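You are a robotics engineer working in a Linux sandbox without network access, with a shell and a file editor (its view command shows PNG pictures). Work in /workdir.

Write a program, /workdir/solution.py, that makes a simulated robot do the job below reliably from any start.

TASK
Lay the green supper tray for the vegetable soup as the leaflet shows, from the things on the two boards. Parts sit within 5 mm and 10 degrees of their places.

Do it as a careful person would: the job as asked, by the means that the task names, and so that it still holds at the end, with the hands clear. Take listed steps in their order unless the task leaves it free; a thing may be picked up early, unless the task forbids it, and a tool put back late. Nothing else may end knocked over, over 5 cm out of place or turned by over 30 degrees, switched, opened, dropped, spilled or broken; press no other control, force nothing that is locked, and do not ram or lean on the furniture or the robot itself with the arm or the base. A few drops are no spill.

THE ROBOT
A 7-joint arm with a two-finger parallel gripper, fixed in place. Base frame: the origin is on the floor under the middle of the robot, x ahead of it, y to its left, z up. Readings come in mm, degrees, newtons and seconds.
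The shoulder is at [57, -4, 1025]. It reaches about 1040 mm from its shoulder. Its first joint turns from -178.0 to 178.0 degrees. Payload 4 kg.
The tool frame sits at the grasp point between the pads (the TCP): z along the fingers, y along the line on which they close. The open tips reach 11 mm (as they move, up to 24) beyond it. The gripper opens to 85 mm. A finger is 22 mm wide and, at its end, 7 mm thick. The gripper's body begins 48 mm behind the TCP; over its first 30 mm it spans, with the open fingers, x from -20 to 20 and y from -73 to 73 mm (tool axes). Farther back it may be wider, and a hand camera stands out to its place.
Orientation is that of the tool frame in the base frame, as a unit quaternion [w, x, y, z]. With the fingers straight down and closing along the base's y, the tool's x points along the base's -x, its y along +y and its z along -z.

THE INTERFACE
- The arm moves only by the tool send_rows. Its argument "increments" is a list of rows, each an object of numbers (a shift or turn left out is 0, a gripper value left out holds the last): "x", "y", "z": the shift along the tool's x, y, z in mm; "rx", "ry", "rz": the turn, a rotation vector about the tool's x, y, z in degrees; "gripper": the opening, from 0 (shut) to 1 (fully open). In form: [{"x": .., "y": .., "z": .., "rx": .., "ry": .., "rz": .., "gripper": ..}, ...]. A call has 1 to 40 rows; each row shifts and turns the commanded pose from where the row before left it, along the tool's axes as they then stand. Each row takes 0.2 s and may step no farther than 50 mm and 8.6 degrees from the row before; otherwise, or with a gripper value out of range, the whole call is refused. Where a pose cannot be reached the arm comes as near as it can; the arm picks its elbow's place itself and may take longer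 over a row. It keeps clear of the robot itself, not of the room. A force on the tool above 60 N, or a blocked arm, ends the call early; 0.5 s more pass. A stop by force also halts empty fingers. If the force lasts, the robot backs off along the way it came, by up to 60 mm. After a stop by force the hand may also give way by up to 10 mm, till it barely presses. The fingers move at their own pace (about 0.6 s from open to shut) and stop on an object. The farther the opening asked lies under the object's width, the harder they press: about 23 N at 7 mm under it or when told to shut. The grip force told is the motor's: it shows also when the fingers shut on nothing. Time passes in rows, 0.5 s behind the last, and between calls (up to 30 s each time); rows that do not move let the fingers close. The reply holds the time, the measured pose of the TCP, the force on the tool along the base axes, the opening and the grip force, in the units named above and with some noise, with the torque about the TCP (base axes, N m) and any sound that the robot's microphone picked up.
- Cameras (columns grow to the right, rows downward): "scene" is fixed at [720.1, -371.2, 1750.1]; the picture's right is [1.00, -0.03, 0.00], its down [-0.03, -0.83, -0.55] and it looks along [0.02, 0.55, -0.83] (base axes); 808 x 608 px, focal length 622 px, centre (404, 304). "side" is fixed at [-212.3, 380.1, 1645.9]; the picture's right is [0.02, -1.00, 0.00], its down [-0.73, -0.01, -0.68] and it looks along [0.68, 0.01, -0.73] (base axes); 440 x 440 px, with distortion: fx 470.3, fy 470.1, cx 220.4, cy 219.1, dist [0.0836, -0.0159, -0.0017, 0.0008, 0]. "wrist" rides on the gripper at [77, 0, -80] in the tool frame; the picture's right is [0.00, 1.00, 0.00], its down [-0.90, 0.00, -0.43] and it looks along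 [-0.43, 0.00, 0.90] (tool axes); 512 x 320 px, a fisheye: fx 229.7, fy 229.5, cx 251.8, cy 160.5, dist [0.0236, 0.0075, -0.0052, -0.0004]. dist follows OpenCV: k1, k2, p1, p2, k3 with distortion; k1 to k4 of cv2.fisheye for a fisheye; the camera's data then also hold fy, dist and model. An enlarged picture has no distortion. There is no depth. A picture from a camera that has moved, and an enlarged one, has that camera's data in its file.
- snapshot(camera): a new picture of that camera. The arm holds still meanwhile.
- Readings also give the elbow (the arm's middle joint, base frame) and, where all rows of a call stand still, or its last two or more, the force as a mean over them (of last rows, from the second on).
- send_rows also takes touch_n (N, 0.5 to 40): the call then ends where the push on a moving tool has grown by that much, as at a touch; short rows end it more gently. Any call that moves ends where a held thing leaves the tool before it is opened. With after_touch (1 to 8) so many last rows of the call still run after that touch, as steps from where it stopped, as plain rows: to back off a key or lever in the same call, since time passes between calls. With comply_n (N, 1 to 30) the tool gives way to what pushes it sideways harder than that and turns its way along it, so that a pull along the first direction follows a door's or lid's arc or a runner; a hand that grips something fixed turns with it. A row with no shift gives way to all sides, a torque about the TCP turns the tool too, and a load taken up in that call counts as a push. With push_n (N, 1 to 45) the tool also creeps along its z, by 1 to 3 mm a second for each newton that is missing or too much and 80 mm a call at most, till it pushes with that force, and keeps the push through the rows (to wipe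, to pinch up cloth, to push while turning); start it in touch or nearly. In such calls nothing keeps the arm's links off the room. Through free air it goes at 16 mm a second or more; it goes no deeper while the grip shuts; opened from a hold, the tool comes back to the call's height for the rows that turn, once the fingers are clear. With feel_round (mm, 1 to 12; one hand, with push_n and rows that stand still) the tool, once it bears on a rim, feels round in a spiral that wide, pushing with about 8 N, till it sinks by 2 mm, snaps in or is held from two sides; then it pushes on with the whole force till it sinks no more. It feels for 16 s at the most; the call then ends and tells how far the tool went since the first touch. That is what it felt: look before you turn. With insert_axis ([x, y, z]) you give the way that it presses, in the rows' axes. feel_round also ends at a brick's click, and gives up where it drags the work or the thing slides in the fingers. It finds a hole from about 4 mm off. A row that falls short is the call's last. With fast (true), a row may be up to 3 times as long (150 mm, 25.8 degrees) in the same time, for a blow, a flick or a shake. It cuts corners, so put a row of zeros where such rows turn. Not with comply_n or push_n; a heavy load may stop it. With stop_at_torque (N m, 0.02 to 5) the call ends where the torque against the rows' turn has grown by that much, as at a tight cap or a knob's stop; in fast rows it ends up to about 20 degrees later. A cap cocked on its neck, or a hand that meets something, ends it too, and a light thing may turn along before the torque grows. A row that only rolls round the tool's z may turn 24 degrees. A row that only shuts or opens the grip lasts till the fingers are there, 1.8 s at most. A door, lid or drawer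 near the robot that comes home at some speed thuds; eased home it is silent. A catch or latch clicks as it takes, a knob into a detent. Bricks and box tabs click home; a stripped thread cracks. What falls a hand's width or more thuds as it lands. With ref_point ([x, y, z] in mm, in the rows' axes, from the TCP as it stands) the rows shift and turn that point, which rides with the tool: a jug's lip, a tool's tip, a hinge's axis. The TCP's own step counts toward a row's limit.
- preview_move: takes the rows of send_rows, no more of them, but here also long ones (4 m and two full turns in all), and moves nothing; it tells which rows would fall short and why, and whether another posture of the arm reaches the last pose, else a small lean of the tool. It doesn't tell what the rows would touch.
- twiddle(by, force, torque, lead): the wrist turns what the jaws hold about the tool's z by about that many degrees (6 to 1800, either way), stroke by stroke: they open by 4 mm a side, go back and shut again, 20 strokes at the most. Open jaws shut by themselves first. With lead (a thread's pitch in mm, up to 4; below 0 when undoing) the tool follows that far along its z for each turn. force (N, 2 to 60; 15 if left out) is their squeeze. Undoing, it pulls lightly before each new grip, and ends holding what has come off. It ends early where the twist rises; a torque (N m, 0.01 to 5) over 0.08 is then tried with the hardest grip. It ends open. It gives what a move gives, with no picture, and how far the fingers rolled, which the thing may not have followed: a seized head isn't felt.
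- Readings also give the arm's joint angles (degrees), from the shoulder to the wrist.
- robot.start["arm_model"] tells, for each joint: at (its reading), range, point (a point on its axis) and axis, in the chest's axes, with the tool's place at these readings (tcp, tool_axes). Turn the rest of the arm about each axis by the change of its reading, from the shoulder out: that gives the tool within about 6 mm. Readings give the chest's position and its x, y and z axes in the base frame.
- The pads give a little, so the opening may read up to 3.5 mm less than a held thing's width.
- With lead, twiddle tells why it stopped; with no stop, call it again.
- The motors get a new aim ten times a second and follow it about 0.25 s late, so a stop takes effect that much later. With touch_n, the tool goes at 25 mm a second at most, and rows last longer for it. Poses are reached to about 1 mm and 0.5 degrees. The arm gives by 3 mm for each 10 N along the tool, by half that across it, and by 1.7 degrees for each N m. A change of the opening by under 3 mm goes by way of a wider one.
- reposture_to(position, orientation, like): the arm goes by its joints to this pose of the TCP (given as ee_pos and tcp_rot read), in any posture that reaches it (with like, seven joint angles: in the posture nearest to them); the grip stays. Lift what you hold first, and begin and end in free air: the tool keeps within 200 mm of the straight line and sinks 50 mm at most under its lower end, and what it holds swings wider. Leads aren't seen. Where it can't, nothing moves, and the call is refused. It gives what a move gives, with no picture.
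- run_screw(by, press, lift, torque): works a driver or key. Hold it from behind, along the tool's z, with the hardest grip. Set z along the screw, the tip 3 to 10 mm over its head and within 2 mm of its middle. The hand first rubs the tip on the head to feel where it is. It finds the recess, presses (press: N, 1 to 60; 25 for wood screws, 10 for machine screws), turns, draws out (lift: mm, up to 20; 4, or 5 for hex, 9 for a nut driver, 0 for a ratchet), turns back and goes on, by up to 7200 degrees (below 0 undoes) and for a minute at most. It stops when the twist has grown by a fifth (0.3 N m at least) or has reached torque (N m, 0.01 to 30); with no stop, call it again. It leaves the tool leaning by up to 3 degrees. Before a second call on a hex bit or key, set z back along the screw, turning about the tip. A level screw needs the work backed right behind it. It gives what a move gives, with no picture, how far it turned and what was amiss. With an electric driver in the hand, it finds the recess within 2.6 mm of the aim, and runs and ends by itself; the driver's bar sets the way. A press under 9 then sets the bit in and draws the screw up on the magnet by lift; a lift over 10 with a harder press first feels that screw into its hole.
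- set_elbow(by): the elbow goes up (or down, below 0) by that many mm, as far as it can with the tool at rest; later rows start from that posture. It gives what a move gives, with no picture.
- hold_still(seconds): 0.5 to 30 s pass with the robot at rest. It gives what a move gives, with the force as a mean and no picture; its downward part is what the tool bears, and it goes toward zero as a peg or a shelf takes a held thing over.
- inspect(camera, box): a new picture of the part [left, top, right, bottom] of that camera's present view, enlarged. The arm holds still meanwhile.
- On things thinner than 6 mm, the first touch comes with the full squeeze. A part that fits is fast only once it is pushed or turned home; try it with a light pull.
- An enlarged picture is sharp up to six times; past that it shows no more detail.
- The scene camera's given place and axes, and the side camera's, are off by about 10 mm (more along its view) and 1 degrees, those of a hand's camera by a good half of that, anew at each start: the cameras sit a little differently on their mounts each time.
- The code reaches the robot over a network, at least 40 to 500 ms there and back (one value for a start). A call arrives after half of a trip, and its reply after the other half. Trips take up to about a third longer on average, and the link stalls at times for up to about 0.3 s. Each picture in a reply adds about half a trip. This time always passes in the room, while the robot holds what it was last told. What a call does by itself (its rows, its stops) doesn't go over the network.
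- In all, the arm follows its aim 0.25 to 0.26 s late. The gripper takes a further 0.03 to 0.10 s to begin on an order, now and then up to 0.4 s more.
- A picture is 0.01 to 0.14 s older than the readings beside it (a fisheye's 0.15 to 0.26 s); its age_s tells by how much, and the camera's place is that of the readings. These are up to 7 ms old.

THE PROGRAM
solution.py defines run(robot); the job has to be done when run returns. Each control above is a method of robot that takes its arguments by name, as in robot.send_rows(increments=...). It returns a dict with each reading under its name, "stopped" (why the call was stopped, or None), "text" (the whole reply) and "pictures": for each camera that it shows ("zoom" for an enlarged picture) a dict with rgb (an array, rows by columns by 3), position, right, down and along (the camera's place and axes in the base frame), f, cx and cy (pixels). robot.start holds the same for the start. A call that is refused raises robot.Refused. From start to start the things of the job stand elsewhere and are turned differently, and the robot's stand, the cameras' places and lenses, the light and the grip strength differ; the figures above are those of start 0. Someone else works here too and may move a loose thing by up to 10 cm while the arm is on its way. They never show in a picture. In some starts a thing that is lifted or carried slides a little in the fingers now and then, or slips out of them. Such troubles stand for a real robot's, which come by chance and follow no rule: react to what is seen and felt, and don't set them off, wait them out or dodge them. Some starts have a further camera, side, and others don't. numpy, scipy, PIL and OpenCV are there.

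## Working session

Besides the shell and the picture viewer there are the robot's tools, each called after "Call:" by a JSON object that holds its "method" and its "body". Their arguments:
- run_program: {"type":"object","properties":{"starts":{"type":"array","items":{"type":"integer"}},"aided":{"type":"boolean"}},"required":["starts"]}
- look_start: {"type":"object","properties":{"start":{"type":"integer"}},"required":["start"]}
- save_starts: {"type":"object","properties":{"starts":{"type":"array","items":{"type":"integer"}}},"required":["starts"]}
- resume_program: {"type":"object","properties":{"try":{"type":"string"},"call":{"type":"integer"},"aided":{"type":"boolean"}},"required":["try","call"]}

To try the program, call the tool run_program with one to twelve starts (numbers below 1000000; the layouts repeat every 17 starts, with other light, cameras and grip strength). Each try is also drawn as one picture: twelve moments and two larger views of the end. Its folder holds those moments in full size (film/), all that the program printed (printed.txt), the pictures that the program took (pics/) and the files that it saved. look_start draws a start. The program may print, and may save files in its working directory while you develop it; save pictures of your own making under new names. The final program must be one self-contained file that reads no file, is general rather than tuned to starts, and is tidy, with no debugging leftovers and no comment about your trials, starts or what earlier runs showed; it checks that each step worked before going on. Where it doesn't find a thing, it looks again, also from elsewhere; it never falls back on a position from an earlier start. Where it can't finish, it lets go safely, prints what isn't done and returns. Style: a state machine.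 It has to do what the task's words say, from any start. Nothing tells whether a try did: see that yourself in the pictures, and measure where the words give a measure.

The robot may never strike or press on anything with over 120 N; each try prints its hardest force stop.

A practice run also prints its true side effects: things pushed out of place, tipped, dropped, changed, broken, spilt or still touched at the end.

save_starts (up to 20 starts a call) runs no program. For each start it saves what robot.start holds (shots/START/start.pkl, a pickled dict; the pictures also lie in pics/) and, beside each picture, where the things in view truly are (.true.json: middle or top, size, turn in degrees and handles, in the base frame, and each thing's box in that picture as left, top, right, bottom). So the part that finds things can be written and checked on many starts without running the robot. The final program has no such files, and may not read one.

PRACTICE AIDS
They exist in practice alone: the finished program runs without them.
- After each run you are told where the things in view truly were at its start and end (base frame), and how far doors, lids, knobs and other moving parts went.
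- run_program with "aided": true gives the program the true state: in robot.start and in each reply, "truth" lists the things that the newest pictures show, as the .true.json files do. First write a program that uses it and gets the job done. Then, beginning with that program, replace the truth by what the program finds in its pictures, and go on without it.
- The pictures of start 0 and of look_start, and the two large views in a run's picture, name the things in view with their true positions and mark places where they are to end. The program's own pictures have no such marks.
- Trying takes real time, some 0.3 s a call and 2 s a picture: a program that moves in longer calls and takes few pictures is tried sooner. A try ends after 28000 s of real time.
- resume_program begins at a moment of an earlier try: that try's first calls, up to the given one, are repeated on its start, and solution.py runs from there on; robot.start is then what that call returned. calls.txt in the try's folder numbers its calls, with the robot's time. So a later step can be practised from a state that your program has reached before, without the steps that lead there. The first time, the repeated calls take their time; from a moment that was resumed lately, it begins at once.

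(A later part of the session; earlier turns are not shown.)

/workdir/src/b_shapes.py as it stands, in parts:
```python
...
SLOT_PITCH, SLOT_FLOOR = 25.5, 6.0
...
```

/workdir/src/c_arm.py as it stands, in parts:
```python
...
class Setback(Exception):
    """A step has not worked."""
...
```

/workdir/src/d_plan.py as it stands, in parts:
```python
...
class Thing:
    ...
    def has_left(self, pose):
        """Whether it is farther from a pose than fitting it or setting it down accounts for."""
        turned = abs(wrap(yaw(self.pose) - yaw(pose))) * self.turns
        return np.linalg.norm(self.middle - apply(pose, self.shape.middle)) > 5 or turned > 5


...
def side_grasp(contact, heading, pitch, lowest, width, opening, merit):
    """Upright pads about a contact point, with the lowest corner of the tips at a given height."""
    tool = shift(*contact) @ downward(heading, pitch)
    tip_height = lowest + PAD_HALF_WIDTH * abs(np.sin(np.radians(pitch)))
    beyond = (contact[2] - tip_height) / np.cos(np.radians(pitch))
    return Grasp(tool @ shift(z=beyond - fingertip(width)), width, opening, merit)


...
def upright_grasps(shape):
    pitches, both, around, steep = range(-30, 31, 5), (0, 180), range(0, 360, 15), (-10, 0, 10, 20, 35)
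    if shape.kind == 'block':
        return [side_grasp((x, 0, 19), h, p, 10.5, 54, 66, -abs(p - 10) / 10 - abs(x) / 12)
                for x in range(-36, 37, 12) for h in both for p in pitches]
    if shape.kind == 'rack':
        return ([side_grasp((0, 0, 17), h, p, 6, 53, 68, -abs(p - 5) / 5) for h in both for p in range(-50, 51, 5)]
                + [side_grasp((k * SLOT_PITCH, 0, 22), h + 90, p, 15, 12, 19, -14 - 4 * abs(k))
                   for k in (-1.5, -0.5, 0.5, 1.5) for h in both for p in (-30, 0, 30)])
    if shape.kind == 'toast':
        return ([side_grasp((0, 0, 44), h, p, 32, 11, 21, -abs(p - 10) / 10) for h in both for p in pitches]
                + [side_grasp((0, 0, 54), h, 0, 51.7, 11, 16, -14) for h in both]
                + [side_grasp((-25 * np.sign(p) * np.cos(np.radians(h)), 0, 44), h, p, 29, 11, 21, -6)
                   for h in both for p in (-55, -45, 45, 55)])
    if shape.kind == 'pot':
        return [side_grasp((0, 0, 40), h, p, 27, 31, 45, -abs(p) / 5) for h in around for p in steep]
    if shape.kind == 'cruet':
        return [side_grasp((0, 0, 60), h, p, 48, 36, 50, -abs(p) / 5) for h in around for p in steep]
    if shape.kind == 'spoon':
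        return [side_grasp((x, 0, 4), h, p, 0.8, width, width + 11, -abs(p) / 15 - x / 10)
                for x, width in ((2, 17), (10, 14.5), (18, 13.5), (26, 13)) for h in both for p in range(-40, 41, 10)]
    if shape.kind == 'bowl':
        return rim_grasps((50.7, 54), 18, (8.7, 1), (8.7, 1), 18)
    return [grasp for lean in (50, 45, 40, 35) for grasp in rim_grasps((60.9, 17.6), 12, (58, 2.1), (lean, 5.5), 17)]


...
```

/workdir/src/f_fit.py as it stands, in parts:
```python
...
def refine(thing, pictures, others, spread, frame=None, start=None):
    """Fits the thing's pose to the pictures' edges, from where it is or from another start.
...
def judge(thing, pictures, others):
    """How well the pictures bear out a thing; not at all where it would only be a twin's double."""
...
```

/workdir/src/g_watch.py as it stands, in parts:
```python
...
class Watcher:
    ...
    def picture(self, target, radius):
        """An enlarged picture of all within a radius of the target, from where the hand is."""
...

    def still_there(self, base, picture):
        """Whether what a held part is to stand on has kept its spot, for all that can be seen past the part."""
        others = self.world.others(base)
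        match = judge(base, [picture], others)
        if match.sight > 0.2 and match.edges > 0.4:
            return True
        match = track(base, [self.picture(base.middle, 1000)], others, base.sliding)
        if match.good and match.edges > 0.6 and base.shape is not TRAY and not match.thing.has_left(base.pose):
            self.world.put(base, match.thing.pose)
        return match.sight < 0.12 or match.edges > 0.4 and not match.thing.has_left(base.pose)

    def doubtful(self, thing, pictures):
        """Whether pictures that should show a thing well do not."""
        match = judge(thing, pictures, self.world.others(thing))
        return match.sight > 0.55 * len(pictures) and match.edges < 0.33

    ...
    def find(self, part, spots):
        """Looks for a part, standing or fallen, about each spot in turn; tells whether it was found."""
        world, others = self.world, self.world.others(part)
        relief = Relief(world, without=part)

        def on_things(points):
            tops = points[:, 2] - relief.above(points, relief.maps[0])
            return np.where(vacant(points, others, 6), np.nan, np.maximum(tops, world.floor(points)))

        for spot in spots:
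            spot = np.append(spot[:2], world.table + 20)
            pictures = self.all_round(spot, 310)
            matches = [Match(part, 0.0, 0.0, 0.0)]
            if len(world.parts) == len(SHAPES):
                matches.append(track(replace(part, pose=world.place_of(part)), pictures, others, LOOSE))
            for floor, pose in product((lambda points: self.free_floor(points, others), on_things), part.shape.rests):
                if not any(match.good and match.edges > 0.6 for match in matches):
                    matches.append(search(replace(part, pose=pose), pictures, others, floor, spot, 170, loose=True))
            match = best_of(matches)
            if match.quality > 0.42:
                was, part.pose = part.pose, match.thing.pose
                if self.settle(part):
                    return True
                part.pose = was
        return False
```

```bash
cd /workdir; cat src/h_job.py; cat dev/hooks.py; cat dev/build.sh
```

```text
# ---------------------------------------------------------------- the job

MAX_SETBACKS, MAX_PICKS = 10, 14   # for each part
MAX_REVIEWS = 4
AIM, TOLERANCE = 2.8, 4.4          # how well a part is to be laid; how far off it may stay at last
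AIM_ANGLE, TOLERANCE_ANGLE = 5, 8.5
BASE_SHARE = 0.78                  # of both, for a part that others stand on


class Job:
    """The state machine: each state is a method that returns the next one."""

    def __init__(self, robot):
        self.robot, self.arm, self.world = robot, Arm(robot), World(TABLE_HEIGHT)
        self.watcher = Watcher(robot, self.arm, self.world)
        self.laid = set()
        self.setbacks, self.picks, self.layings, self.stagings, self.misses = (Counter() for _ in range(5))
        self.reviews = 0
        self.part = self.plan = None
        self.pictures = []       # of the part as it stands
        self.source = None       # the tool's pose when it took the part
        self.held = None         # the part's pose in the tool's frame, while it is in the hand
        self.way_out = []        # poses that take the fingers clear of the part
        self.trail = []          # spots where a dropped part may lie

    def run(self):
        state = self.survey
        while state:
            try:
                state = state()
            except (Setback, self.robot.Refused) as trouble:
                name = self.part.name if self.part else 'survey'
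                print(f'{name}: {trouble}')
                self.setbacks[name] += 1
                if state in (self.give_up, self.withdraw):
                    state = self.withdraw if state == self.give_up else self.report
                else:
                    state = self.recover if self.setbacks[name] < MAX_SETBACKS else self.give_up

    # ------------------------------------------------------------ states

    def survey(self):
        self.watcher.survey(stagger=(0, 60, -60)[self.setbacks['survey'] % 3])
        return self.next_step

    def next_step(self):
        """Goes on with the first step of the leaflet that is not done, or is no longer."""
        seen, parts = self.part, self.world.parts
        self.laid = {name for name in self.laid if self.is_laid(parts[name], patience=1)}
        if not self.todo:
            return self.withdraw if seen is self.world.tray or self.reviews >= MAX_REVIEWS else self.review
        self.part = self.world.first_to_move(*map(parts.get, self.todo))
        return self.choose_grasp if self.part is seen else self.look

    def look(self):
        self.watcher.get_ready(self.part.middle)
        self.pictures = self.watcher.views(self.part.middle, 240)
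        return self.locate

    def locate(self):
        """Takes the part's pose from the newest pictures, or searches for it, and notes whether it is laid."""
        part, watcher = self.part, self.watcher
        if self.trail or not watcher.confirm(part, self.pictures):
            near = [part.middle + offset for offset in circle(180, 0, count=4)]
            if not watcher.find(part, self.trail + [part.middle] + near):
                raise Setback('it is not to be seen')
            self.trail, self.pictures = [], []
        else:
            watcher.refresh(self.pictures, but=part)
        # The more often a part has been laid, the less closely it has to lie.
        if self.is_laid(part, patience=1 if self.world.load_of(part) else (self.layings[part.name] - 1) / 2):
            self.laid.add(part.name)
        return self.next_step

    def choose_grasp(self):
        """Plans the part's way to its place; to a free spot if it is in the way, or cannot be taken there at once."""
        world, part = self.world, self.part
        if self.picks[part.name] >= MAX_PICKS:
            return self.give_up
        plans = plans_for(world, part) if part.name == self.todo[0] else []
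        if not plans or plans[0].score < 5 and self.stagings[part.name] < (4 if part.lean > 20 else 1):
            plans = ranked(plans + stagings_for(world, part))
        for plan in sorted(plans, key=lambda plan: 3 * self.misses[part.name, plan.grasp] - plan.score)[:24]:
            pick, place = part.pose @ plan.grasp.tool, plan.goal @ plan.twist @ plan.grasp.tool
            if plan.score > -15 and self.arm.can_follow([shift(z=70) @ pick, pick, shift(z=70) @ pick,
                                                         shift(z=70) @ place, place]):
                self.plan = plan
                return self.reach
        raise Setback('the hand cannot get at it')

    def reach(self):
        """Over the part, a second look, and down round it."""
        arm, part, grasp = self.arm, self.part, self.plan.grasp
        arm.open_to(grasp.opening)
        self.watcher.go(self.way_from(part.pose @ grasp.tool)[-1])
        picture = self.watcher.picture(part.middle, part.shape.radius + 45)
        match = self.watcher.refit(part, [picture])
        if not match.good or match.thing.has_left(part.pose):
            raise Setback('it is no longer where it was')
        part.pose = refine(match.thing, self.pictures + [picture], self.world.others(part), part.sliding).pose
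        pick = part.pose @ grasp.tool
        backed, hover = self.way_from(pick)
        arm.settle(hover)
        self.way_out = [hover]
        if not arm.feel(backed, 5, 4):
            raise Setback('the fingers met something on the way down')
        self.way_out = [backed, hover]
        arm.settle(backed)
        if not arm.feel(pick, 3, 4) and distance(arm.tool, pick) > 2.5:
            raise Setback('the fingers met something beside it')
        return self.grip

    def grip(self):
        arm, part, grasp = self.arm, self.part, self.plan.grasp
        self.source = arm.tool.copy()
        self.picks[part.name] += 1
        arm.open_to(grasp.width - 4.5 if part.shape is TOAST else 0)
        if not self.holds() or arm.gap > grasp.width + 5:
            raise Setback(f'the fingers closed to {arm.gap:.0f} mm, not {grasp.width:.0f}')
        x, _, z = (inverse(arm.tool) @ part.pose @ grasp.tool)[:3, 3]
        self.held = shift(x, 0, z) @ inverse(grasp.tool) @ grasp.tilt
        self.trail = [part.middle]
        self.way_out = [shift(z=28) @ arm.aim]
        arm.move(*self.way_out, speed=80)
        self.watch_hand()
        return self.carry

    def carry(self):
        """To above the goal, where it looks at the part in the hand and at what it is to stand on."""
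        arm = self.arm
        self.way_out = []
        for _ in range(3):
            over = self.over(self.seat())
            self.carry_to(over)
            picture = self.watch_hand()
            if not self.plan.aside and not self.watcher.still_there(self.world.base_of(self.part), picture):
                return self.put_back
            if distance(self.over(self.seat()), over) < 12:
                return self.set_down
        raise Setback('it keeps shifting')

    def set_down(self):
        arm, part = self.arm, self.part
        # After a setback it tries a little to one side, a new one each time.
        misses = self.misses[part.name, 'place']
        seat = shift(*apply(turn(z=137 * misses), (1.3 * (misses > 1), 0, 0))) @ self.seat()
        self.way_out = [self.over(seat)]
        for halt in (shift(z=-11) @ self.over(seat), shift(z=4) @ seat):
            if arm.feel(halt, 3, 3):
                arm.settle(halt)
        for _ in range(3):    # a touch high up may be no more than rubbing on a socket's wall
            before = arm.tool[2, 3]
            untouched = arm.feel(shift(z=-8) @ seat, 1, 2.5)
            self.check_hold()
            if untouched or arm.tool[2, 3] < seat[2, 3] + 4 or arm.tool[2, 3] > before - 1:
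                break
        if untouched:
            raise Setback('nothing bears it at its place')
        if arm.tool[2, 3] - seat[2, 3] > 13:    # less than that is a slide in the fingers
            self.watch_hand()
            if arm.tool[2, 3] - self.seat()[2, 3] > 10:
                self.misses[part.name, 'place'] += 1
                raise Setback('it stops short of its place')
        return self.release

    def release(self):
        self.let_go(self.goal @ self.plan.twist)
        self.part.pose = self.goal
        if self.plan.aside:
            self.stagings[self.part.name] += 1
            return self.look
        self.layings[self.part.name] += 1
        return self.check

    def check(self):
        """Looks from three sides at the part just laid and at what it stands on."""
        self.watcher.get_ready(self.part.middle)
        self.pictures = self.watcher.all_round(self.part.middle, 260)
        self.watcher.confirm(self.world.base_of(self.part), self.pictures)
        return self.locate

    def review(self):
        """A last look at the whole tray; what is no longer in its place is laid again."""
        world, watcher = self.world, self.watcher
        self.part, self.reviews = world.tray, self.reviews + 1
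        pictures = watcher.all_round(world.tray.middle, 300)
        watcher.confirm(world.tray, pictures)
        self.laid = {name for name in LEAFLET
                     if watcher.confirm(world.parts[name], pictures) or watcher.settle(world.parts[name])}
        return self.next_step

    def recover(self):
        """Back to free air, and on from where things now stand."""
        arm = self.arm
        if self.part is None:
            return self.survey
        if self.part is self.world.tray:
            return self.review
        if self.held is not None and self.holds():
            arm.move(*self.way_out or [shift(z=20) @ arm.aim], speed=80)
            return self.put_back if self.setbacks[self.part.name] % 3 == 0 else self.carry
        if self.held is not None:
            self.trail = list(np.linspace(apply(arm.tool @ self.held, self.part.shape.middle), self.trail[0], 3))
            self.held, self.way_out = None, [shift(z=40) @ arm.aim]
        elif self.way_out:
            self.misses[self.part.name, self.plan.grasp] += 1
            arm.open_to(self.plan.grasp.opening)
        self.leave()
        return self.look

    def put_back(self):
        """Returns the part to where it was taken from, to start afresh."""
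        arm, grasp = self.arm, self.plan.grasp
        self.carry_to(shift(z=35) @ self.source)
        self.way_out = [arm.aim]
        arm.feel(shift(z=-3) @ self.source, 1.5, 2.5)
        self.check_hold()
        self.let_go(self.source @ inverse(grasp.tool))
        return self.look_at_base

    def look_at_base(self):
        watcher, base = self.watcher, self.world.base_of(self.part)
        watcher.get_ready(base.middle)
        if not watcher.confirm(base, watcher.all_round(base.middle, 300)) and base is not self.world.tray:
            watcher.find(base, [base.middle])
        return self.look

    def give_up(self):
        if self.held is not None and self.holds():
            self.arm.move(shift(z=20) @ self.arm.aim, speed=80)
            self.put_back()
        return self.withdraw

    def withdraw(self):
        """Takes the hand clear of everything."""
        arm = self.arm
        if self.held is not None and self.holds():
            arm.feel(shift(z=self.world.table - arm.aim[2, 3]) @ arm.aim, 2, 2.5)
        if self.held is not None or self.way_out:
            arm.open_to(self.plan.grasp.opening)
        self.leave()
        arm.move(shift(z=max(0, self.world.table + 230 - arm.aim[2, 3])) @ arm.aim)
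        return self.report

    def report(self):
        print('Not done: ' + ', '.join(self.todo) + '.' if self.todo else 'The tray is laid.')

    # ------------------------------------------------------------ what the states share

    @property
    def todo(self):
        return [name for name in LEAFLET if name not in self.laid]

    @property
    def goal(self):
        return self.plan.goal if self.plan.aside else self.world.place_of(self.part)

    def is_laid(self, part, patience):
        """Whether a part is in its place: as closely as is aimed at with no patience, within tolerance with all."""
        off, turned = self.world.misplacement(part)
        if any(base == part.name for base, _ in LEAFLET.values()):
            off /= BASE_SHARE
        return (off <= np.interp(patience, (0, 1), (AIM, TOLERANCE))
                and turned <= np.interp(patience, (0, 1), (AIM_ANGLE, TOLERANCE_ANGLE)))

    def way_from(self, tool):
        """Out of a grasp along the pads, then up till the hand is above the part."""
        backed = backed_off(tool)
        lowest = apply(backed, hand_shape(round(self.arm.gap)).corners)[:, 2].min()
        top = apply(self.part.pose, self.part.shape.corners)[:, 2].max()
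        return [backed, shift(z=max(8, top + 14 - lowest)) @ backed]

    def leave(self):
        way, self.way_out = self.way_out, []
        if way and not self.arm.move(*way, speed=70):
            raise Setback('the hand cannot back off')

    def holds(self):
        return self.arm.squeeze > 2.5 and self.arm.gap > max(1.5, self.plan.grasp.width - 7)

    def check_hold(self):
        if not self.holds():
            raise Setback('it slipped out of the fingers')

    def carry_to(self, goal):
        arm = self.arm
        legs = Relief(self.world, without=self.part).carrying_route(
            arm.aim, goal, hand_shape(round(arm.gap)).points, apply(self.held, self.part.shape.points))
        try:
            arm.travel(legs, speed=120)
        finally:
            self.check_hold()

    def watch_hand(self):
        """Measures how the part now lies between the pads."""
        arm, part = self.arm, self.part
        self.check_hold()
        part.pose = arm.tool @ self.held
        picture = self.watcher.picture(part.middle, part.shape.radius + 25)
        pads = arm.tool @ shift(z=fingertip(arm.gap) - 8)
        pads = pads @ turn(y=np.degrees(np.arctan2(-pads[2, 0], -pads[2, 2])))
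        width = self.plan.grasp.width
        spread = np.array([1, 0.4, 7, 1.5, 4, 1.5] if width < 5 else [1, 0.4, 7, 0.5, 1.5 if width < 12 else 4, 0.7])
        for widening in (1, (5, 2, 2, 3, 5, 3)):
            match = track(part, [picture], self.world.others(part), spread * widening, pads)
            if match.good and match.edges > 0.5:
                part.pose = match.thing.pose
                self.held = inverse(arm.tool) @ part.pose
                return picture
        raise Setback('it is not to be seen in the hand')

    def drop(self, goal):
        """How far the hand has to follow a part that it holds tilted, as that settles about its lowest point."""
        corners, tilt = self.part.shape.corners, self.plan.grasp.tilt
        lowest = corners[apply(tilt, corners)[:, 2].argmin()]
        return goal[:3, :3] @ (apply(tilt, lowest) - lowest)

    def seat(self):
        """The tool's pose at which the held part touches down, with its middle over that of its goal."""
        goal, tilt, middle = self.goal @ self.plan.twist, self.plan.grasp.tilt, self.part.shape.middle
        x, y, _ = apply(goal, middle) - apply(goal @ tilt, middle)
        return shift(x, y, -self.drop(goal)[2]) @ goal @ tilt @ inverse(self.held)

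    def over(self, seat):
        if self.plan.aside:
            return shift(z=22) @ seat
        base = self.world.base_of(self.part)
        return shift(z=base.shape.height + 16 - LEAFLET[self.part.name][1][2, 3]) @ seat

    def let_go(self, goal):
        arm, opening, drop = self.arm, release_opening(self.plan.grasp), self.drop(goal)
        self.held, self.trail = None, []
        if np.linalg.norm(drop) > 1:
            arm.open_to(opening - 5)
            arm.send([shift(*drop * share) @ arm.aim for share in np.arange(1, 9) / 8],
                     np.linspace(opening - 5, opening + 3, 8))
        else:
            arm.open_to(opening)
        self.part.pose = goal
        self.way_out = self.way_from(arm.aim)
        self.leave()


def run(robot):
    Job(robot).run()


# ---- DEV HOOKS
import pickle, time, traceback
NAMES={'cruet block':'cruet block','salt pot':'salt pot','pepper pot':'pepper pot','olive oil cruet':'olive oil cruet','almond oil cruet':'almond oil cruet','yellow saucer':'saucer','yellow bowl':'bowl','toast rack':'toast rack','yellow spoon':'spoon','green supper tray':'tray'}
DEV=dict(pics=[],lines=[],truth=[],t=0,job=None,state='',trace=[])
def dlog(*a): DEV['lines'].append(f"{DEV['t']:6.1f} "+' '.join(str(x) for x in a))
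def terr(th):
    c=[t for t in DEV['truth'] if NAMES.get(t['name'])==th.name or (t['name']=='toast half' and th.shape is TOAST)]
    if not c: return ''
    mid=apply(th.pose,(0,0,{'spoon':11,'saucer':10,'tray':8}.get(th.shape.kind,th.shape.height/2))); t=min(c,key=lambda t:np.linalg.norm(mid-t['centre']))
    return f"ERR {(mid-t['centre']).round(1)} tilt {th.lean:.0f}/{t['tilt']}"+(f" yaw {wrap(yaw(th.pose)-t['yaw']+(90 if th.shape.kind=='rack' else 0),180):.1f}" if th.turns else '')
def wrapf(owner,name,after):
    f=owner[name] if isinstance(owner,dict) else getattr(owner,name)
    def g(*a,**k):
        t=time.process_time(); r=f(*a,**k); after(r,time.process_time()-t,*a,**k); return r
    if isinstance(owner,dict): owner[name]=g
    else: setattr(owner,name,g)
def _read(r,dt,arm,reply):
    DEV['t']=reply['time']; DEV['truth']=reply.get('truth') or DEV['truth']
    DEV['trace'].append((reply['time'],DEV['state'],arm.tool.copy(),arm.gap,arm.squeeze,arm.force,arm.joints,reply.get('truth')))
    extra=[l for l in reply['text'].split('\n') if not l.startswith(('time','ee_pos','tcp_rot','contact_f','moment','finger_gap','grasp_f','joint','elbow','chest','stopped in row','mean force'))]
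    if extra or reply['stopped']: dlog('   !!',(reply['stopped'] or '')[:70],str(extra)[:200],reply['ee_pos'],reply['contact_force'])
wrapf(Arm,'read',_read)
def _pic(p,dt,w,*a):
    DEV['pics'].append(dict(t=DEV['t'],state=DEV['state'],jpg=cv2.imencode('.jpg',p.rgb,[1,95,cv2.IMWRITE_JPEG_SAMPLING_FACTOR,cv2.IMWRITE_JPEG_SAMPLING_FACTOR_444])[1],given=p.given,f=p.focal,c=p.centre,gap=w.arm.gap,tool=w.arm.tool.copy(),mount=w.mount,white=w.white,truth=DEV['truth'],table=w.world.table,
        things=[(t.name,t.pose.copy()) for t in w.world.supports+w.world.others(None)])); dlog('   pic',len(DEV['pics'])-1)
wrapf(Watcher,'picture',_pic)
def _m(tag):
    def f(m,dt,th,pics,*a,**k):
        if tag=='search' or not any(fr.name=='search' for fr in traceback.extract_stack()):
            dlog(f"   {tag} {th.name} n{len(pics)} {m.edges:.2f}/{m.colour:.2f}/{m.sight:.1f}",'' if m.good else 'NOTGOOD',f"at {m.thing.middle.round(1)} lean {m.thing.lean:.0f}"+(f" moved {np.linalg.norm(m.thing.middle-th.middle):.1f}" if tag=='track' else ''),terr(m.thing),f'{dt:.1f}s')
    return f
wrapf(globals(),'search',_m('search')); wrapf(globals(),'track',_m('track'))
wrapf(globals(),'calibrate',lambda r,dt,*a:dlog('   calibrate',None if r is None else (r[0][:3,3].round(1),rotation_vector(r[0]).round(2),round(r[1],1))))
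wrapf(Arm,'can_follow',lambda r,dt,*a:r or dlog('   CANNOT FOLLOW'))
wrapf(Arm,'reposture',lambda r,dt,a,g:dlog('   reposture',np.round(a.joints)))
wrapf(Watcher,'doubtful',lambda r,dt,w,th,p:r and dlog('   DOUBT',th.name))
def _state(name):
    f=getattr(Job,name)
    def g(self):
        DEV['state']=f"{self.part.name if self.part else ''} {name}"; a=self.arm; x=''
        if name=='reach':
            p=self.plan; x=f"score {p.score:.1f} w{p.grasp.width} pick {hand_angles(self.part.pose@p.grasp.tool)[0]:.0f} {hand_angles(self.part.pose@p.grasp.tool)[1].round()} place {hand_angles(p.goal@p.twist@p.grasp.tool)[0]:.0f}"+(f" ASIDE {apply(p.goal,self.part.shape.middle).round()} up {p.goal[2,:3].round(1)}" if p.aside else '')
        if name=='release': x=f"seat err {(a.tool[:3,3]-self.seat()[:3,3]).round(1)} F {a.force}"
        if name=='release': DEV['out']=unit((a.tool[:3,3]-self.goal[:3,3])*[1,1,0]) if self.plan.grasp.width<5 else unit(a.tool[:3,0]*[1,1,0])
        if name=='next_step' and self.part and self.part.name in LEAFLET:
            o=DEV.get('out',UP); d=self.part.pose[:3,3]-self.world.place_of(self.part)[:3,3]; m=self.world.misplacement(self.part)
            if m[0]<100: x=f"misplaced {np.round(m,1)} out/side {d@o:.1f} {d@np.cross(UP,o):.1f} {terr(self.part)} TRAY {terr(self.world.tray)}"
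        if name=='reach' and not DEV.get('resumed'):
            w=self.world; st=dict(call=DEV['rows'],table=w.table,tray=w.tray.pose,boards=[b.pose for b in w.boards],ribs=[b.pose for b in w.ribs],parts={n:t.pose for n,t in w.parts.items()},mount=self.watcher.mount,white=self.watcher.white,lens={k:self.watcher.lens[k] for k in('cx','cy','f')},laid=set(self.laid),aim=a.aim)
            if self.part.name not in DEV['states']: DEV['states'][self.part.name]=st; x+=f" call {DEV['rows']}"
        if name not in('next_step','locate') or x: dlog(DEV['state'],f'gap {a.gap} sq {a.squeeze}',x)
        try: return f(self)
        except (Setback,self.robot.Refused) as e: dlog('SETBACK',e); raise
    setattr(Job,name,g)
for _n in 'survey next_step look locate check look_at_base choose_grasp reach grip carry set_down release review recover put_back give_up withdraw'.split(): _state(_n)
class Proxy:
    def __init__(s,r): s.r=r; s.n=0
    def __getattr__(s,k):
        v=getattr(s.r,k)
        if k in('start','Refused'): return v
        def f(**a):
            s.n+=1
            if k=='send_rows': DEV['rows']=s.n
            r=v(**a)
            if k=='send_rows': DEV['cmd'].append((DEV['state'],a,{q:r[q] for q in('time','ee_pos','tcp_rot','stopped','text')}))
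            if k=='reposture_to': DEV['cmd'].append((DEV['state'],a,{q:r[q] for q in('time','ee_pos','tcp_rot','stopped','text')}))
            return r
        return f
OPT=%DROPS%
def run(robot):
    DEV['states']={}; DEV['cmd']=[]; robot=Proxy(robot)
    if 'resume' in OPT:
        st=pickle.load(open(f"/workdir/runs/{OPT['resume'][0]}/states.pkl",'rb'))[OPT['resume'][1]]; DEV['resumed']=1
        robot.start.setdefault('pictures',{})['wrist']=st['lens']
        job=Job(robot); w=job.world; w.table=st['table']; w.tray=Thing('tray',TRAY,st['tray']); w.boards=[Thing('board',BOARD,p) for p in st['boards']]; w.ribs=[Thing('ribs',RIBS,p) for p in st['ribs']]
        w.parts={n:Thing(n,SHAPES[n],p) for n,p in st['parts'].items()}; job.watcher.mount,job.watcher.white,job.laid=st['mount'],st['white'],st['laid']; job.arm.aim=st['aim']
        job.survey=job.next_step
        if 'until' in OPT:
            _ns=job.next_step; job.next_step=job.survey=lambda: (job.withdraw if r==job.look and list(LEAFLET).index(job.todo[0])>list(LEAFLET).index(OPT['until']) else r) if (r:=_ns()) else r
    else: job=Job(robot)
    try: job.run()
    finally:
        if job.world.tray and len(job.world.parts)==12: dlog('FINAL',[(n[:6],*np.round(job.world.misplacement(job.world.parts[n]),1).tolist()) for n in LEAFLET])
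        print('t',DEV['t'],'cpu',round(time.process_time()),'relaid',[n for n,k in job.layings.items() if k>1],'staged',dict(job.stagings))
        open('log.txt','w').write('\n'.join(DEV['lines'])+'\n'); pickle.dump(DEV['pics'],open('pics.pkl','wb')); pickle.dump(DEV['trace'],open('trace.pkl','wb')); pickle.dump(DEV['cmd'],open('cmd.pkl','wb')); pickle.dump(DEV['states'],open('states.pkl','wb'))
wrapf(Relief,'carrying_route',lambda r,dt,rel,s,g,h,l:dlog('   route',[(*apply(p,l.mean(0))[:2].round().astype(int).tolist(),int(apply(p,l)[:,2].min()-730)) for p in r[1][::max(1,len(r[1])//7)]],f'{dt:.1f}s'))

# injected drops, for practising the recovery
DROPS=OPT
_carry_to=Job.carry_to; _dropped=Counter()
def carry_to(self,goal):
    n=self.part.name; arm=self.arm
    if _dropped[n]>=DROPS.get(self.part.shape.kind,0) or not DEV['state'].endswith('carry') or distance(arm.aim,goal)<60: return _carry_to(self,goal)
    _dropped[n]+=1; rng=np.random.default_rng(int(DEV['t']*1000)+OPT.get('seed',0))
    legs=Relief(self.world,without=self.part).carrying_route(arm.aim,goal,hand_shape(round(arm.gap)).points,apply(self.held,self.part.shape.points))
    P=[p for leg in legs for p in eased(leg,120)]; d=np.cumsum([1.5]+[1.5+distance(a,b) for a,b in zip(P,P[1:])]); k=max(2,min(len(P)-3,int(np.searchsorted(d,rng.uniform(*OPT.get('at',(.05,.98)))*d[-1]))))
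    arm.send(P[:k-2]) if k>40 else None
    Q=P[k-2 if k>40 else 0:k+2]; o=arm.gap+(14 if self.plan.grasp.width<5 else 7)
    rows=rows_through(arm.aim,Q); rows[-3]['gripper']=o/85
    arm.read(self.robot.send_rows(increments=rows)); arm.aim=Q[-1]
    dlog('   INJECTED DROP',apply(Q[-2]@self.held,self.part.shape.middle).round(),'height',int(apply(Q[-2]@self.held,self.part.shape.points)[:,2].min()-730))
    arm.move(shift(z=30)@arm.aim); arm.squeeze=0
    self.check_hold()
Job.carry_to=carry_to
#!/bin/sh
cd /workdir; cat src/[a-z]_*.py > solution.py; [ "$1" = dev ] && sed "s/%DROPS%/dict($2)/" dev/hooks.py >> solution.py; python -c "import solution"
```

```bash
cd /workdir; cat dev/ed.py; cat dev/plantest.py; cat dev/brief.sh; cat dev/score.py; grep -n "toast rack" runs/018_start15/log.txt | tail -40 | cut -c1-200
```

```text
def sub(path, old, new):
    s=open(path).read(); assert s.count(old)==1,(path,old[:60],s.count(old)); open(path,'w').write(s.replace(old,new))
def cut(path, first, nxt, new):
    s=open(path).read(); a=s.index(first); b=s.index(nxt,a+1) if nxt else len(s); open(path,'w').write(s[:a]+new+s[b:])
from dev.lib import *
import json
def show(w,th,aside=False):
    t=time.time(); P=[] if aside else plans_for(w,th); d=P[0].score if P else None
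    if not P or P[0].score<5: P=stagings_for(w,th)
    if not P: print(th.name,'NO PLAN'); return
    p=P[0]; goal=p.goal@p.twist; pick=th.pose@p.grasp.tool; place=goal@p.grasp.tool; rel=Relief(w,th); g=p.grasp
    cl=[rel.clearance(apply(x,hand_shape(round(o)).points)) for x,o in((pick,g.opening),(place,release_opening(g)))]
    T=inverse(w.tray.pose)
    print(f'{th.name[:9]:9s} {p.score:5.1f} w{g.width} h{hand_angles(pick)[0]:4.0f}>{hand_angles(place)[0]:4.0f} lean {np.linalg.norm(hand_angles(pick)[1]):2.0f}>{np.linalg.norm(hand_angles(place)[1]):2.0f} cl',np.round(cl,1),'' if not p.aside else f'STAGE {apply(T@goal,th.shape.middle).round()} up {goal[2,:3].round(1)} (direct {d})',f'{time.time()-t:.1f}s')
    th.pose=goal
    return p
def chain(w,th):
    for _ in range(5):
        p=show(w,th)
        if not p or not p.aside: break
    th.pose=w.place_of(th)
if __name__=='__main__':
  for k in sys.argv[1:]:
    w=world_from(json.load(open(f'shots/{k}/pics/000_scene.true.json'))['things']); print('layout',k); rng=np.random.default_rng(int(k))
    w.ribs=[Thing('r',RIBS,t.pose) for t in w.parts.values() if t.shape is TOAST]
    for n in LEAFLET:
        th=w.parts[n]; chain(w,th)
        for r in range(1,len(th.shape.rests)):
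            if n in('pepper pot','olive oil cruet','middle toast') or (n=='cruet block' and r==1): continue
            sp=rng.uniform(0,360); print('  fallen',r,round(sp))
            th.pose=(w.tray.pose@shift(0,-40,3.2) if 'toast ' not in n+' ' or 'rack' in n else w.boards[1].pose@shift(-60,20,9))@(shift(60,0,0) if 'rack' in n else shift())@turn(z=sp if n!='cruet block' else 0)@th.shape.rests[r]; chain(w,th)
    print('unload')
    for n in list(LEAFLET)[::-1]:
        if LEAFLET[n][0]!='tray': show(w,w.parts[n],True)
#!/bin/sh
# the decisions of a run
grep "SETBACK\|misplaced\|reach gap\|!!\|DOUBT\|CANNOT\|FINAL\|put_back\|review\|INJECTED\|give_up" $1/log.txt | grep -v "as much as was" | sed 's/gap [0-9.]* sq [0-9.]*//; s/  */ /g; s/next_step//; s/\[ /[/g; s/tilt 0\/0 //g' | cut -c1-${2:-170}
import sys,pickle,numpy as np
WANT=dict(block=(0,66.5,0),olive=(-73,66.5),salt=(-24,66.5),pepper=(24,66.5),almond=(73,66.5),saucer=(-82.8,-31),bowl=(-82.8,-31),rack=(97.8,-31,0),t1=(97.8,-56.5,0),t2=(97.8,-31,0),t3=(97.8,-5.5,0),spoon=(13,-37.2,-90))
def score(v):
    v=list(v); tx,ty,tw=v[:3]; v=v[3:]; a=np.radians(tw); R=np.array([[np.cos(a),np.sin(a)],[-np.sin(a),np.cos(a)]]); got={}
    for k,w in WANT.items():
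        g=v[:len(w)]; v=v[len(w):]; got[k]=[*(R@(np.array(g[:2])-(tx,ty))),*[x-tw for x in g[2:]]]
    for k,g in zip(('t1','t2','t3'),sorted([got[k] for k in('t1','t2','t3')],key=lambda g:g[1])): got[k]=g
    d={k:np.hypot(*np.subtract(got[k][:2],w[:2])) for k,w in WANT.items()}; an={k:abs((got[k][2]-w[2]+(180 if k=='spoon' else 90))%(360 if k=='spoon' else 180)-(180 if k=='spoon' else 90)) for k,w in WANT.items() if len(w)>2}
    print('max %.1f mm %.0f deg |'%(max(d.values()),max(an.values())),' '.join(f'{k} {x:.1f}' for k,x in d.items()))
for arg in sys.argv[1:]:
    if arg.startswith('runs'):
        last={}
        for t in pickle.load(open(arg+'/trace.pkl','rb')):
            for q in t[-1] or []: last[q['name']]=q
            ts=[q for q in t[-1] or [] if q['name']=='toast half']
            if len(ts)==3: T=ts
        v=[]
        for n,y in (('green supper tray',1),('cruet block',1),('olive oil cruet',0),('salt pot',0),('pepper pot',0),('almond oil cruet',0),('yellow saucer',0),('yellow bowl',0),('toast rack',1)): v+=last[n]['centre'][:2]+[last[n]['yaw']]*y
        for q in T+[last['yellow spoon']]: v+=q['centre'][:2]+[q['yaw']]
        print(arg[5:],end=' '); score(v)
    else: score(map(float,arg.split()))
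570:1845.8    track toast rack n1 0.55/0.48/0.8  at [508.6 298.7 748.5] lean 0 moved 1.0 ERR [-0.4  1.7 -0.5] tilt 0/0 yaw -0.1 0.8s
571:1845.8    search toast rack n1 0.54/0.51/0.8  at [508.6 298.7 748.5] lean 0 ERR [-0.4  1.7 -0.5] tilt 0/0 yaw -0.5 2.1s
574:1856.6 toast rack recover gap 19.1 sq 0.0 
575:1859.5 toast rack look gap 19.8 sq 0.0 
577:1866.1    track toast rack n1 0.59/0.59/1.0  at [509.  297.8 748.5] lean 0 moved 0.4 ERR [-0.   0.8 -0.5] tilt 0/0 yaw -0.1 0.5s
578:1866.1    search toast rack n1 0.59/0.59/1.0  at [509.  297.8 748.5] lean 0 ERR [-0.   0.8 -0.5] tilt 0/0 yaw -0.1 1.9s
579:1866.1 toast rack next_step gap 85.2 sq 0.0 misplaced [96.9 20.9] out/side -87.7 6.9 ERR [-0.   0.8 -0.5] tilt 0/0 yaw -0.1 TRAY ERR [-0.7  0.6 -0.2] tilt 0/0 yaw -0.0
580:1866.1 toast rack choose_grasp gap 85.2 sq 0.0 
581:1866.1 toast rack reach gap 85.2 sq 0.0 score 13.8 w12 pick -24 [12. 27.  0.] place -45
583:1877.9    track toast rack n1 0.54/0.39/1.0  at [508.  299.1 748.5] lean 0 moved 1.6 ERR [-1.   2.1 -0.5] tilt 0/0 yaw -0.3 0.5s
584:1877.9    search toast rack n1 0.54/0.40/1.0  at [508.  299.2 748.5] lean 0 ERR [-1.   2.2 -0.5] tilt 0/0 yaw -0.3 1.9s
587:1888.4 toast rack recover gap 18.2 sq 0.0 
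588:1891.5 toast rack look gap 19.0 sq 0.0 
590:1898.6    track toast rack n1 0.59/0.57/1.0  at [509.1 298.2 748.5] lean 0 moved 0.2 ERR [ 0.1  1.2 -0.5] tilt 0/0 yaw -0.1 0.4s
591:1898.6    search toast rack n1 0.59/0.59/1.0  at [509.  298.2 748.5] lean 0 ERR [ 0.   1.2 -0.5] tilt 0/0 yaw -0.1 1.9s
592:1898.6 toast rack next_step gap 85.0 sq 0.1 misplaced [97.2 20.9] out/side -88.0 7.2 ERR [ 0.1  1.2 -0.5] tilt 0/0 yaw -0.1 TRAY ERR [-0.7  0.6 -0.2] tilt 0/0 yaw -0.0
593:1898.6 toast rack choose_grasp gap 85.0 sq 0.1 
594:1898.6 toast rack reach gap 85.0 sq 0.1 score 13.6 w12 pick -24 [0. 0. 0.] place -45
596:1909.8    track toast rack n1 0.50/0.40/0.8  at [508.1 298.2 748.5] lean 0 moved 1.0 ERR [-0.9  1.2 -0.5] tilt 0/0 yaw 0.4 0.8s
597:1909.8    search toast rack n1 0.50/0.40/0.8  at [508.1 298.2 748.5] lean 0 ERR [-0.9  1.2 -0.5] tilt 0/0 yaw 0.4 2.1s
600:1919.2 toast rack recover gap 18.9 sq 0.0 
601:1922.1 toast rack look gap 19.8 sq 0.0 
603:1928.7    track toast rack n1 0.58/0.55/1.0  at [509.  298.3 748.5] lean 0 moved 0.2 ERR [-0.   0.3 -0.5] tilt 0/0 yaw -0.0 0.5s
604:1928.7    search toast rack n1 0.59/0.57/1.0  at [508.9 298.3 748.5] lean 0 ERR [-0.1  0.3 -0.5] tilt 0/0 yaw -0.1 1.9s
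605:1928.7 toast rack next_step gap 85.3 sq 0.0 misplaced [97.3 21. ] out/side -88.1 7.2 ERR [-0.   0.3 -0.5] tilt 0/0 yaw -0.0 TRAY ERR [-0.7  0.6 -0.2] tilt 0/0 yaw -0.0
606:1928.7 toast rack choose_grasp gap 85.3 sq 0.0 
607:1928.7 toast rack reach gap 85.3 sq 0.0 score 13.4 w12 pick -24 [0. 0. 0.] place -45
609:1940.3    track toast rack n1 0.51/0.48/0.9  at [508.8 298.9 748.5] lean 0 moved 0.7 ERR [-0.2  0.9 -0.5] tilt 0/0 yaw -0.3 0.6s
610:1940.3    search toast rack n1 0.51/0.48/0.9  at [508.8 298.9 748.5] lean 0 ERR [-0.2  0.9 -0.5] tilt 0/0 yaw -0.2 2.2s
613:1949.8 toast rack recover gap 18.5 sq 0.1 
614:1952.7 toast rack look gap 18.5 sq 0.0 
616:1959.3    track toast rack n1 0.58/0.58/1.0  at [509.1 298.5 748.5] lean 0 moved 0.1 ERR [ 0.1  0.5 -0.5] tilt 0/0 yaw -0.1 0.5s
617:1959.3    search toast rack n1 0.59/0.60/1.0  at [509.1 298.6 748.5] lean 0 ERR [ 0.1  0.6 -0.5] tilt 0/0 yaw -0.2 1.8s
618:1959.3 toast rack next_step gap 85.1 sq 0.0 misplaced [97.4 20.9] out/side -88.2 7.5 ERR [ 0.1  0.5 -0.5] tilt 0/0 yaw -0.1 TRAY ERR [-0.7  0.6 -0.2] tilt 0/0 yaw -0.0
619:1959.3 toast rack choose_grasp gap 85.1 sq 0.0 
620:1959.3 toast rack reach gap 85.1 sq 0.0 score 12.9 w12 pick 156 [12. 27.  0.] place 135
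622:1973.6    track toast rack n1 0.60/0.47/0.7  at [509.4 298.  748.5] lean 0 moved 0.6 ERR [ 0.4 -0.  -0.5] tilt 0/0 yaw -0.1 0.6s
623:1973.6    search toast rack n1 0.59/0.51/0.7  at [510.9 301.5 748.5] lean 0 ERR [ 1.9  3.5 -0.5] tilt 0/0 yaw 0.1 2.3s
626:1981.4 toast rack give_up gap 18.9 sq 0.0 
627:1981.4 toast rack withdraw gap 18.9 sq 0.0 
```

```bash
cd /workdir; cat > /tmp/e1.py <<'EOF'
from dev.ed import *
sub('src/d_plan.py',"""        return [side_grasp((x, 0, 19), h, p, 10.5, 54, 66, -abs(p - 10) / 10 - abs(x) / 12)
                for x in range(-36, 37, 12) for h in both for p in pitches]
""","""        return [side_grasp((x, 0, 19), h, p, 10.5, 54, 54 + room, loss - abs(p - 10) / 10 - abs(x) / 12)
                for x in range(-36, 37, 12) for h in both for p in pitches for room, loss in ((12, 0), (7, -5))]
""")
sub('src/d_plan.py',"""        return ([side_grasp((0, 0, 17), h, p, 6, 53, 68, -abs(p - 5) / 5) for h in both for p in range(-50, 51, 5)]
                + [side_grasp((k * SLOT_PITCH, 0, 22), h + 90, p, 15, 12, 19, -14 - 4 * abs(k))
                   for k in (-1.5, -0.5, 0.5, 1.5) for h in both for p in (-30, 0, 30)])
""","""        return [side_grasp((x, 0, 17), h, p, 6, 53, 53 + room, loss - abs(p - 5) / 5 - x ** 2 / 120)
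                for x in (0, -25.5, 25.5, -40, 40) for h in both for p in range(-50, 51, 5)
                for room, loss in ((15, 0), (7, -5))]
""")
cut('src/g_watch.py',"    def still_there","    def doubtful",'''    def still_there(self, base, picture):
        """Whether what a held part is to stand on has kept its spot, for all that can be seen past the part."""
        others = self.world.others(base)
        match = judge(base, [picture], others)
        if match.sight > 0.2 and match.edges > 0.4:
            return True
        pictures = [self.picture(base.middle, 1000)]
        match = judge(refine(base, pictures, others, base.sliding), pictures, others)
        return match.sight < 0.12 or match.edges > 0.4 and not match.thing.has_left(base.pose)

''')
sub('src/g_watch.py',"if not any(match.good and match.edges > 0.6 for match in matches):","if not any(match.good and match.edges > 0.54 for match in matches):")
sub('src/h_job.py',"""        if not match.good or match.thing.has_left(part.pose):
            raise Setback('it is no longer where it was')
""","""        if not match.good or match.thing.has_left(part.pose):
            self.misses[part.name, grasp] += 0.5
            raise Setback('it is no longer where it was')
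""")
EOF
PYTHONPATH=$PYTHONPATH:/workdir python /tmp/e1.py; sh dev/build.sh dev; time python -m dev.plantest 3 2>&1 | head -60
```

```text
layout 3
cruet blo  24.1 w54 h -44> -46 lean 20>20 cl [ 8 14]  5.3s
salt pot   28.2 w31 h   1>  -1 lean  0> 0 cl [14  4]  6.6s
  fallen 1 31
salt pot   18.1 w31 h -10>  -1 lean 42>50 cl [14  8]  2.1s
pepper po  28.3 w31 h   1>  -1 lean  0> 0 cl [14  4]  4.7s
olive oil  34.5 w36 h -14> -16 lean  0> 0 cl [14 14]  5.4s
almond oi  34.7 w36 h -14> -16 lean  0> 0 cl [14 14]  5.1s
  fallen 1 85
almond oi   9.1 w36 h  39> 120 lean  0> 0 cl [14 14] STAGE [256. -71.  27.] up [-1.  0.  0.] (direct None) 8.0s
almond oi  23.9 w36 h 120> 119 lean 55>35 cl [14 14]  3.5s
saucer     23.8 w4 h -16> -16 lean 45>45 cl [ 8 14]  5.6s
bowl       35.6 w4 h  59>  59 lean  9> 9 cl [14 14]  4.5s
toast rac  31.0 w53 h 134>  44 lean 10>10 cl [14 14]  3.7s
  fallen 1 288
toast rac  23.4 w53 h-118>  44 lean 55>35 cl [14 14]  2.9s
  fallen 2 210
toast rac   6.8 w31 h -16>  90 lean 40>50 cl [14 14] STAGE [268. -83.  54.] up [1. 0. 0.] (direct None) 6.3s
toast rac  18.9 w53 h  -0>-136 lean 55>35 cl [14 14]  2.3s
  fallen 3 34
toast rac   5.0 w53 h -12> -90 lean 40>50 cl [ 4 14] STAGE [268. -83.  54.] up [-1.  0.  0.] (direct None) 12.8s
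toast rac  25.8 w53 h  90>  44 lean 55>35 cl [14 14]  2.9s
far toast  17.9 w11 h -44> -47 lean 20>20 cl [4 4]  2.2s
  fallen 1 156
far toast  13.7 w11 h 112> -46 lean 42>45 cl [14  4]  1.2s
  fallen 2 172
far toast  12.0 w58 h -52> 121 lean 40>50 cl [14 14] STAGE [245. -63.  56.] up [1. 0. 0.] (direct None) 8.4s
far toast  11.2 w11 h-150> -46 lean 42>45 cl [14  4]  1.7s
middle to  15.6 w11 h -44> -47 lean 20>20 cl [4 2]  2.3s
near toas  23.8 w11 h -44> -46 lean 10>11 cl [14  2]  2.9s
  fallen 1 58
near toas  15.9 w11 h  14>  90 lean 20>20 cl [14 14] STAGE [281. -80.  56.] up [-1.  0.  0.] (direct None) 2.9s
near toas  13.4 w11 h -90> -44 lean 42>45 cl [14  2]  1.5s
  fallen 2 264
near toas  16.2 w58 h  40>  91 lean 50>40 cl [14 14] STAGE [281. -80.  56.] up [1. 0. 0.] (direct None) 8.5s
near toas  16.4 w11 h  -0> -44 lean 42>45 cl [14  2]  1.2s
spoon      26.6 w13 h 134>  44 lean 40>40 cl [14 14]  2.6s
unload
near toas   6.6 w11 h -46> -30 lean  0> 0 cl [ 0 14] STAGE [281. -80.  38.] up [0. 0. 1.] (direct None) 5.2s
middle to   1.9 w11 h -46> -30 lean  0> 0 cl [ 0 14] STAGE [243.   4.  38.] up [0. 0. 1.] (direct None) 5.0s
far toast  19.8 w11 h 134> 120 lean 10>10 cl [ 4 14] STAGE [-397.   15.   38.] up [0. 0. 1.] (direct None) 3.6s
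bowl       28.2 w4 h  59>  60 lean  9> 9 cl [14 14] STAGE [-417.  -57.   36.] up [0. 0. 1.] (direct None) 3.4s
almond oi  31.6 w36 h -16>  30 lean  0> 0 cl [14 14] STAGE [215. -51.  67.] up [0. 0. 1.] (direct None) 5.5s
olive oil  33.4 w36 h 104> 105 lean  0> 0 cl [14 14] STAGE [-286.   54.   67.] up [0. 0. 1.] (direct None) 5.0s
pepper po  22.7 w31 h -46> -45 lean  0> 0 cl [ 8 14] STAGE [-236.   57.   40.] up [0. 0. 1.] (direct None) 6.2s
salt pot   22.9 w31 h -16> -15 lean  0> 0 cl [ 8 14] STAGE [-350.   57.   40.] up [0. 0. 1.] (direct None) 6.2s
real	2m38.865s
user	2m19.912s
sys	0m9.791s
```

Call:
{"method": "run_program", "body": {"starts": [106,108,101], "aided": true}}

```text
start 106: the program ran to its end; ended at 1250 s after 450 calls; force stops 0; side effects: none; picture: runs/019_start106/film.png
truly, at the start (base frame, mm): green supper tray middle [498.0, 299.0, 738.0], turned -45.0 degrees; cruet block middle [816.0, 139.0, 752.0], turned -47.0 degrees; olive oil cruet middle [704.0, 151.0, 797.0], turned -47.0 degrees; salt pot middle [652.0, 104.0, 769.0], turned -47.0 degrees; pepper pot middle [751.0, 100.0, 769.0], turned -47.0 degrees; almond oil cruet middle [700.0, 52.0, 797.0], turned -47.0 degrees; yellow saucer middle [253.0, 666.0, 749.0], turned -49.0 degrees; yellow bowl middle [351.0, 556.0, 766.0], turned -49.0 degrees; toast rack middle [269.0, 486.0, 754.0], turned 41.0 degrees; toast half middle [772.0, -41.0, 768.0], turned -47.0 degrees; toast half middle [799.0, -17.0, 768.0], turned -47.0 degrees; toast half middle [825.0, 7.0, 768.0], turned -47.0 degrees; yellow spoon middle [182.0, 583.0, 750.0], turned -49.0 degrees; beech board middle [272.0, 587.0, 734.0], turned -49.0 degrees
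truly, at the end (base frame, mm): green supper tray middle [498.0, 299.0, 738.0], turned -45.0 degrees; cruet block middle [545.0, 346.0, 747.0], turned -45.0 degrees; olive oil cruet middle [493.0, 397.0, 798.0], turned -47.0 degrees; salt pot middle [528.0, 363.0, 770.0], turned -47.0 degrees; pepper pot middle [562.0, 329.0, 770.0], turned -47.0 degrees; almond oil cruet middle [597.0, 296.0, 798.0], turned -47.0 degrees; yellow saucer middle [416.0, 336.0, 744.0], turned -18.0 degrees; yellow bowl middle [417.0, 336.0, 765.0], turned -49.0 degrees; toast rack middle [545.0, 208.0, 749.0], turned -45.0 degrees; toast half middle [529.0, 189.0, 769.0], turned -44.0 degrees; toast half middle [546.0, 208.0, 769.0], turned -45.0 degrees; toast half middle [564.0, 226.0, 769.0], turned -45.0 degrees; yellow spoon middle [481.0, 264.0, 745.0], turned -135.0 degrees; beech board middle [782.0, 74.0, 742.0], turned -47.0 degrees
The tray is laid.
t 1250.1 cpu 471 relaid [] staged {}

start 108: the program ran to its end; ended at 1256 s after 447 calls; force stops 0; side effects: none; picture: runs/019_start108/film.png
truly, at the start (base frame, mm): green supper tray middle [529.0, 310.0, 738.0], turned -41.0 degrees; cruet block middle [822.0, 139.0, 752.0], turned -48.0 degrees; olive oil cruet middle [710.0, 151.0, 797.0], turned -48.0 degrees; salt pot middle [658.0, 104.0, 769.0], turned -48.0 degrees; pepper pot middle [757.0, 100.0, 769.0], turned -48.0 degrees; almond oil cruet middle [705.0, 52.0, 797.0], turned -48.0 degrees; yellow saucer middle [233.0, 641.0, 749.0], turned -45.0 degrees; yellow bowl middle [338.0, 539.0, 766.0], turned -45.0 degrees; toast rack middle [261.0, 462.0, 754.0], turned 45.0 degrees; toast half middle [777.0, -42.0, 768.0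], turned -48.0 degrees; toast half middle [803.0, -17.0, 768.0], turned -48.0 degrees; toast half middle [830.0, 7.0, 768.0], turned -48.0 degrees; yellow spoon middle [167.0, 554.0, 750.0], turned -45.0 degrees; beech board middle [787.0, 73.0, 742.0], turned -48.0 degrees
truly, at the end (base frame, mm): green supper tray middle [529.0, 310.0, 738.0], turned -41.0 degrees; cruet block middle [573.0, 360.0, 747.0], turned -41.0 degrees; olive oil cruet middle [518.0, 408.0, 798.0], turned -58.0 degrees; salt pot middle [555.0, 375.0, 770.0], turned -44.0 degrees; pepper pot middle [592.0, 345.0, 770.0], turned -44.0 degrees; almond oil cruet middle [628.0, 312.0, 798.0], turned -59.0 degrees; yellow saucer middle [445.0, 342.0, 744.0], turned -41.0 degrees; yellow bowl middle [446.0, 341.0, 765.0], turned -57.0 degrees; toast rack middle [581.0, 222.0, 749.0], turned -41.0 degrees; toast half middle [564.0, 204.0, 769.0], turned -41.0 degrees; toast half middle [581.0, 222.0, 769.0], turned -41.0 degrees; toast half middle [598.0, 242.0, 769.0], turned -41.0 degrees; yellow spoon middle [514.0, 273.0, 745.0], turned -131.0 degrees; beech board middle [787.0, 73.0, 742.0], turned -48.0 degrees; bread plate middle [728.0, 468.0, 749.0], turned -45.0 degrees; bread slice middle [746.0, 473.0, 769.0]
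The tray is laid.
t 1256.3 cpu 446 relaid [] staged {}

start 101: the program ran to its end; ended at 1430 s after 456 calls; force stops 0; side effects: none; picture: runs/019_start101/film.png
truly, at the start (base frame, mm): green supper tray middle [512.0, 328.0, 738.0], turned -41.0 degrees; cruet block middle [777.0, 133.0, 752.0], turned -46.0 degrees; olive oil cruet middle [664.0, 142.0, 797.0], turned -46.0 degrees; salt pot middle [614.0, 93.0, 769.0], turned -46.0 degrees; pepper pot middle [713.0, 92.0, 769.0], turned -46.0 degrees; almond oil cruet middle [662.0, 43.0, 797.0], turned -46.0 degrees; yellow saucer middle [264.0, 660.0, 749.0], turned -55.0 degrees; yellow bowl middle [349.0, 540.0, 766.0], turned -55.0 degrees; toast rack middle [260.0, 479.0, 754.0], turned 35.0 degrees; toast half middle [737.0, -49.0, 768.0], turned -46.0 degrees; toast half middle [763.0, -24.0, 768.0], turned -46.0 degrees; toast half middle [789.0, 1.0, 768.0], turned -46.0 degrees; yellow spoon middle [184.0, 585.0, 750.0], turned -55.0 degrees; beech board middle [744.0, 66.0, 742.0], turned -46.0 degrees
truly, at the end (base frame, mm): green supper tray middle [512.0, 328.0, 738.0], turned -41.0 degrees; cruet block middle [557.0, 379.0, 747.0], turned -41.0 degrees; olive oil cruet middle [502.0, 427.0, 798.0], turned -57.0 degrees; salt pot middle [539.0, 395.0, 770.0], turned -42.0 degrees; pepper pot middle [576.0, 363.0, 770.0], turned -42.0 degrees; almond oil cruet middle [613.0, 331.0, 798.0], turned -57.0 degrees; yellow saucer middle [430.0, 361.0, 744.0], turned -37.0 degrees; yellow bowl middle [429.0, 360.0, 765.0], turned -67.0 degrees; toast rack middle [566.0, 240.0, 749.0], turned -41.0 degrees; toast half middle [548.0, 223.0, 769.0], turned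 -41.0 degrees; toast half middle [565.0, 240.0, 769.0], turned -41.0 degrees; toast half middle [582.0, 261.0, 769.0], turned -41.0 degrees; yellow spoon middle [499.0, 292.0, 745.0], turned -131.0 degrees; beech board middle [744.0, 66.0, 742.0], turned -46.0 degrees; bread plate middle [728.0, 467.0, 749.0], turned -45.0 degrees; bread slice middle [746.0, 473.0, 769.0]
The tray is laid.
t 1429.7 cpu 473 relaid [] staged {}
```

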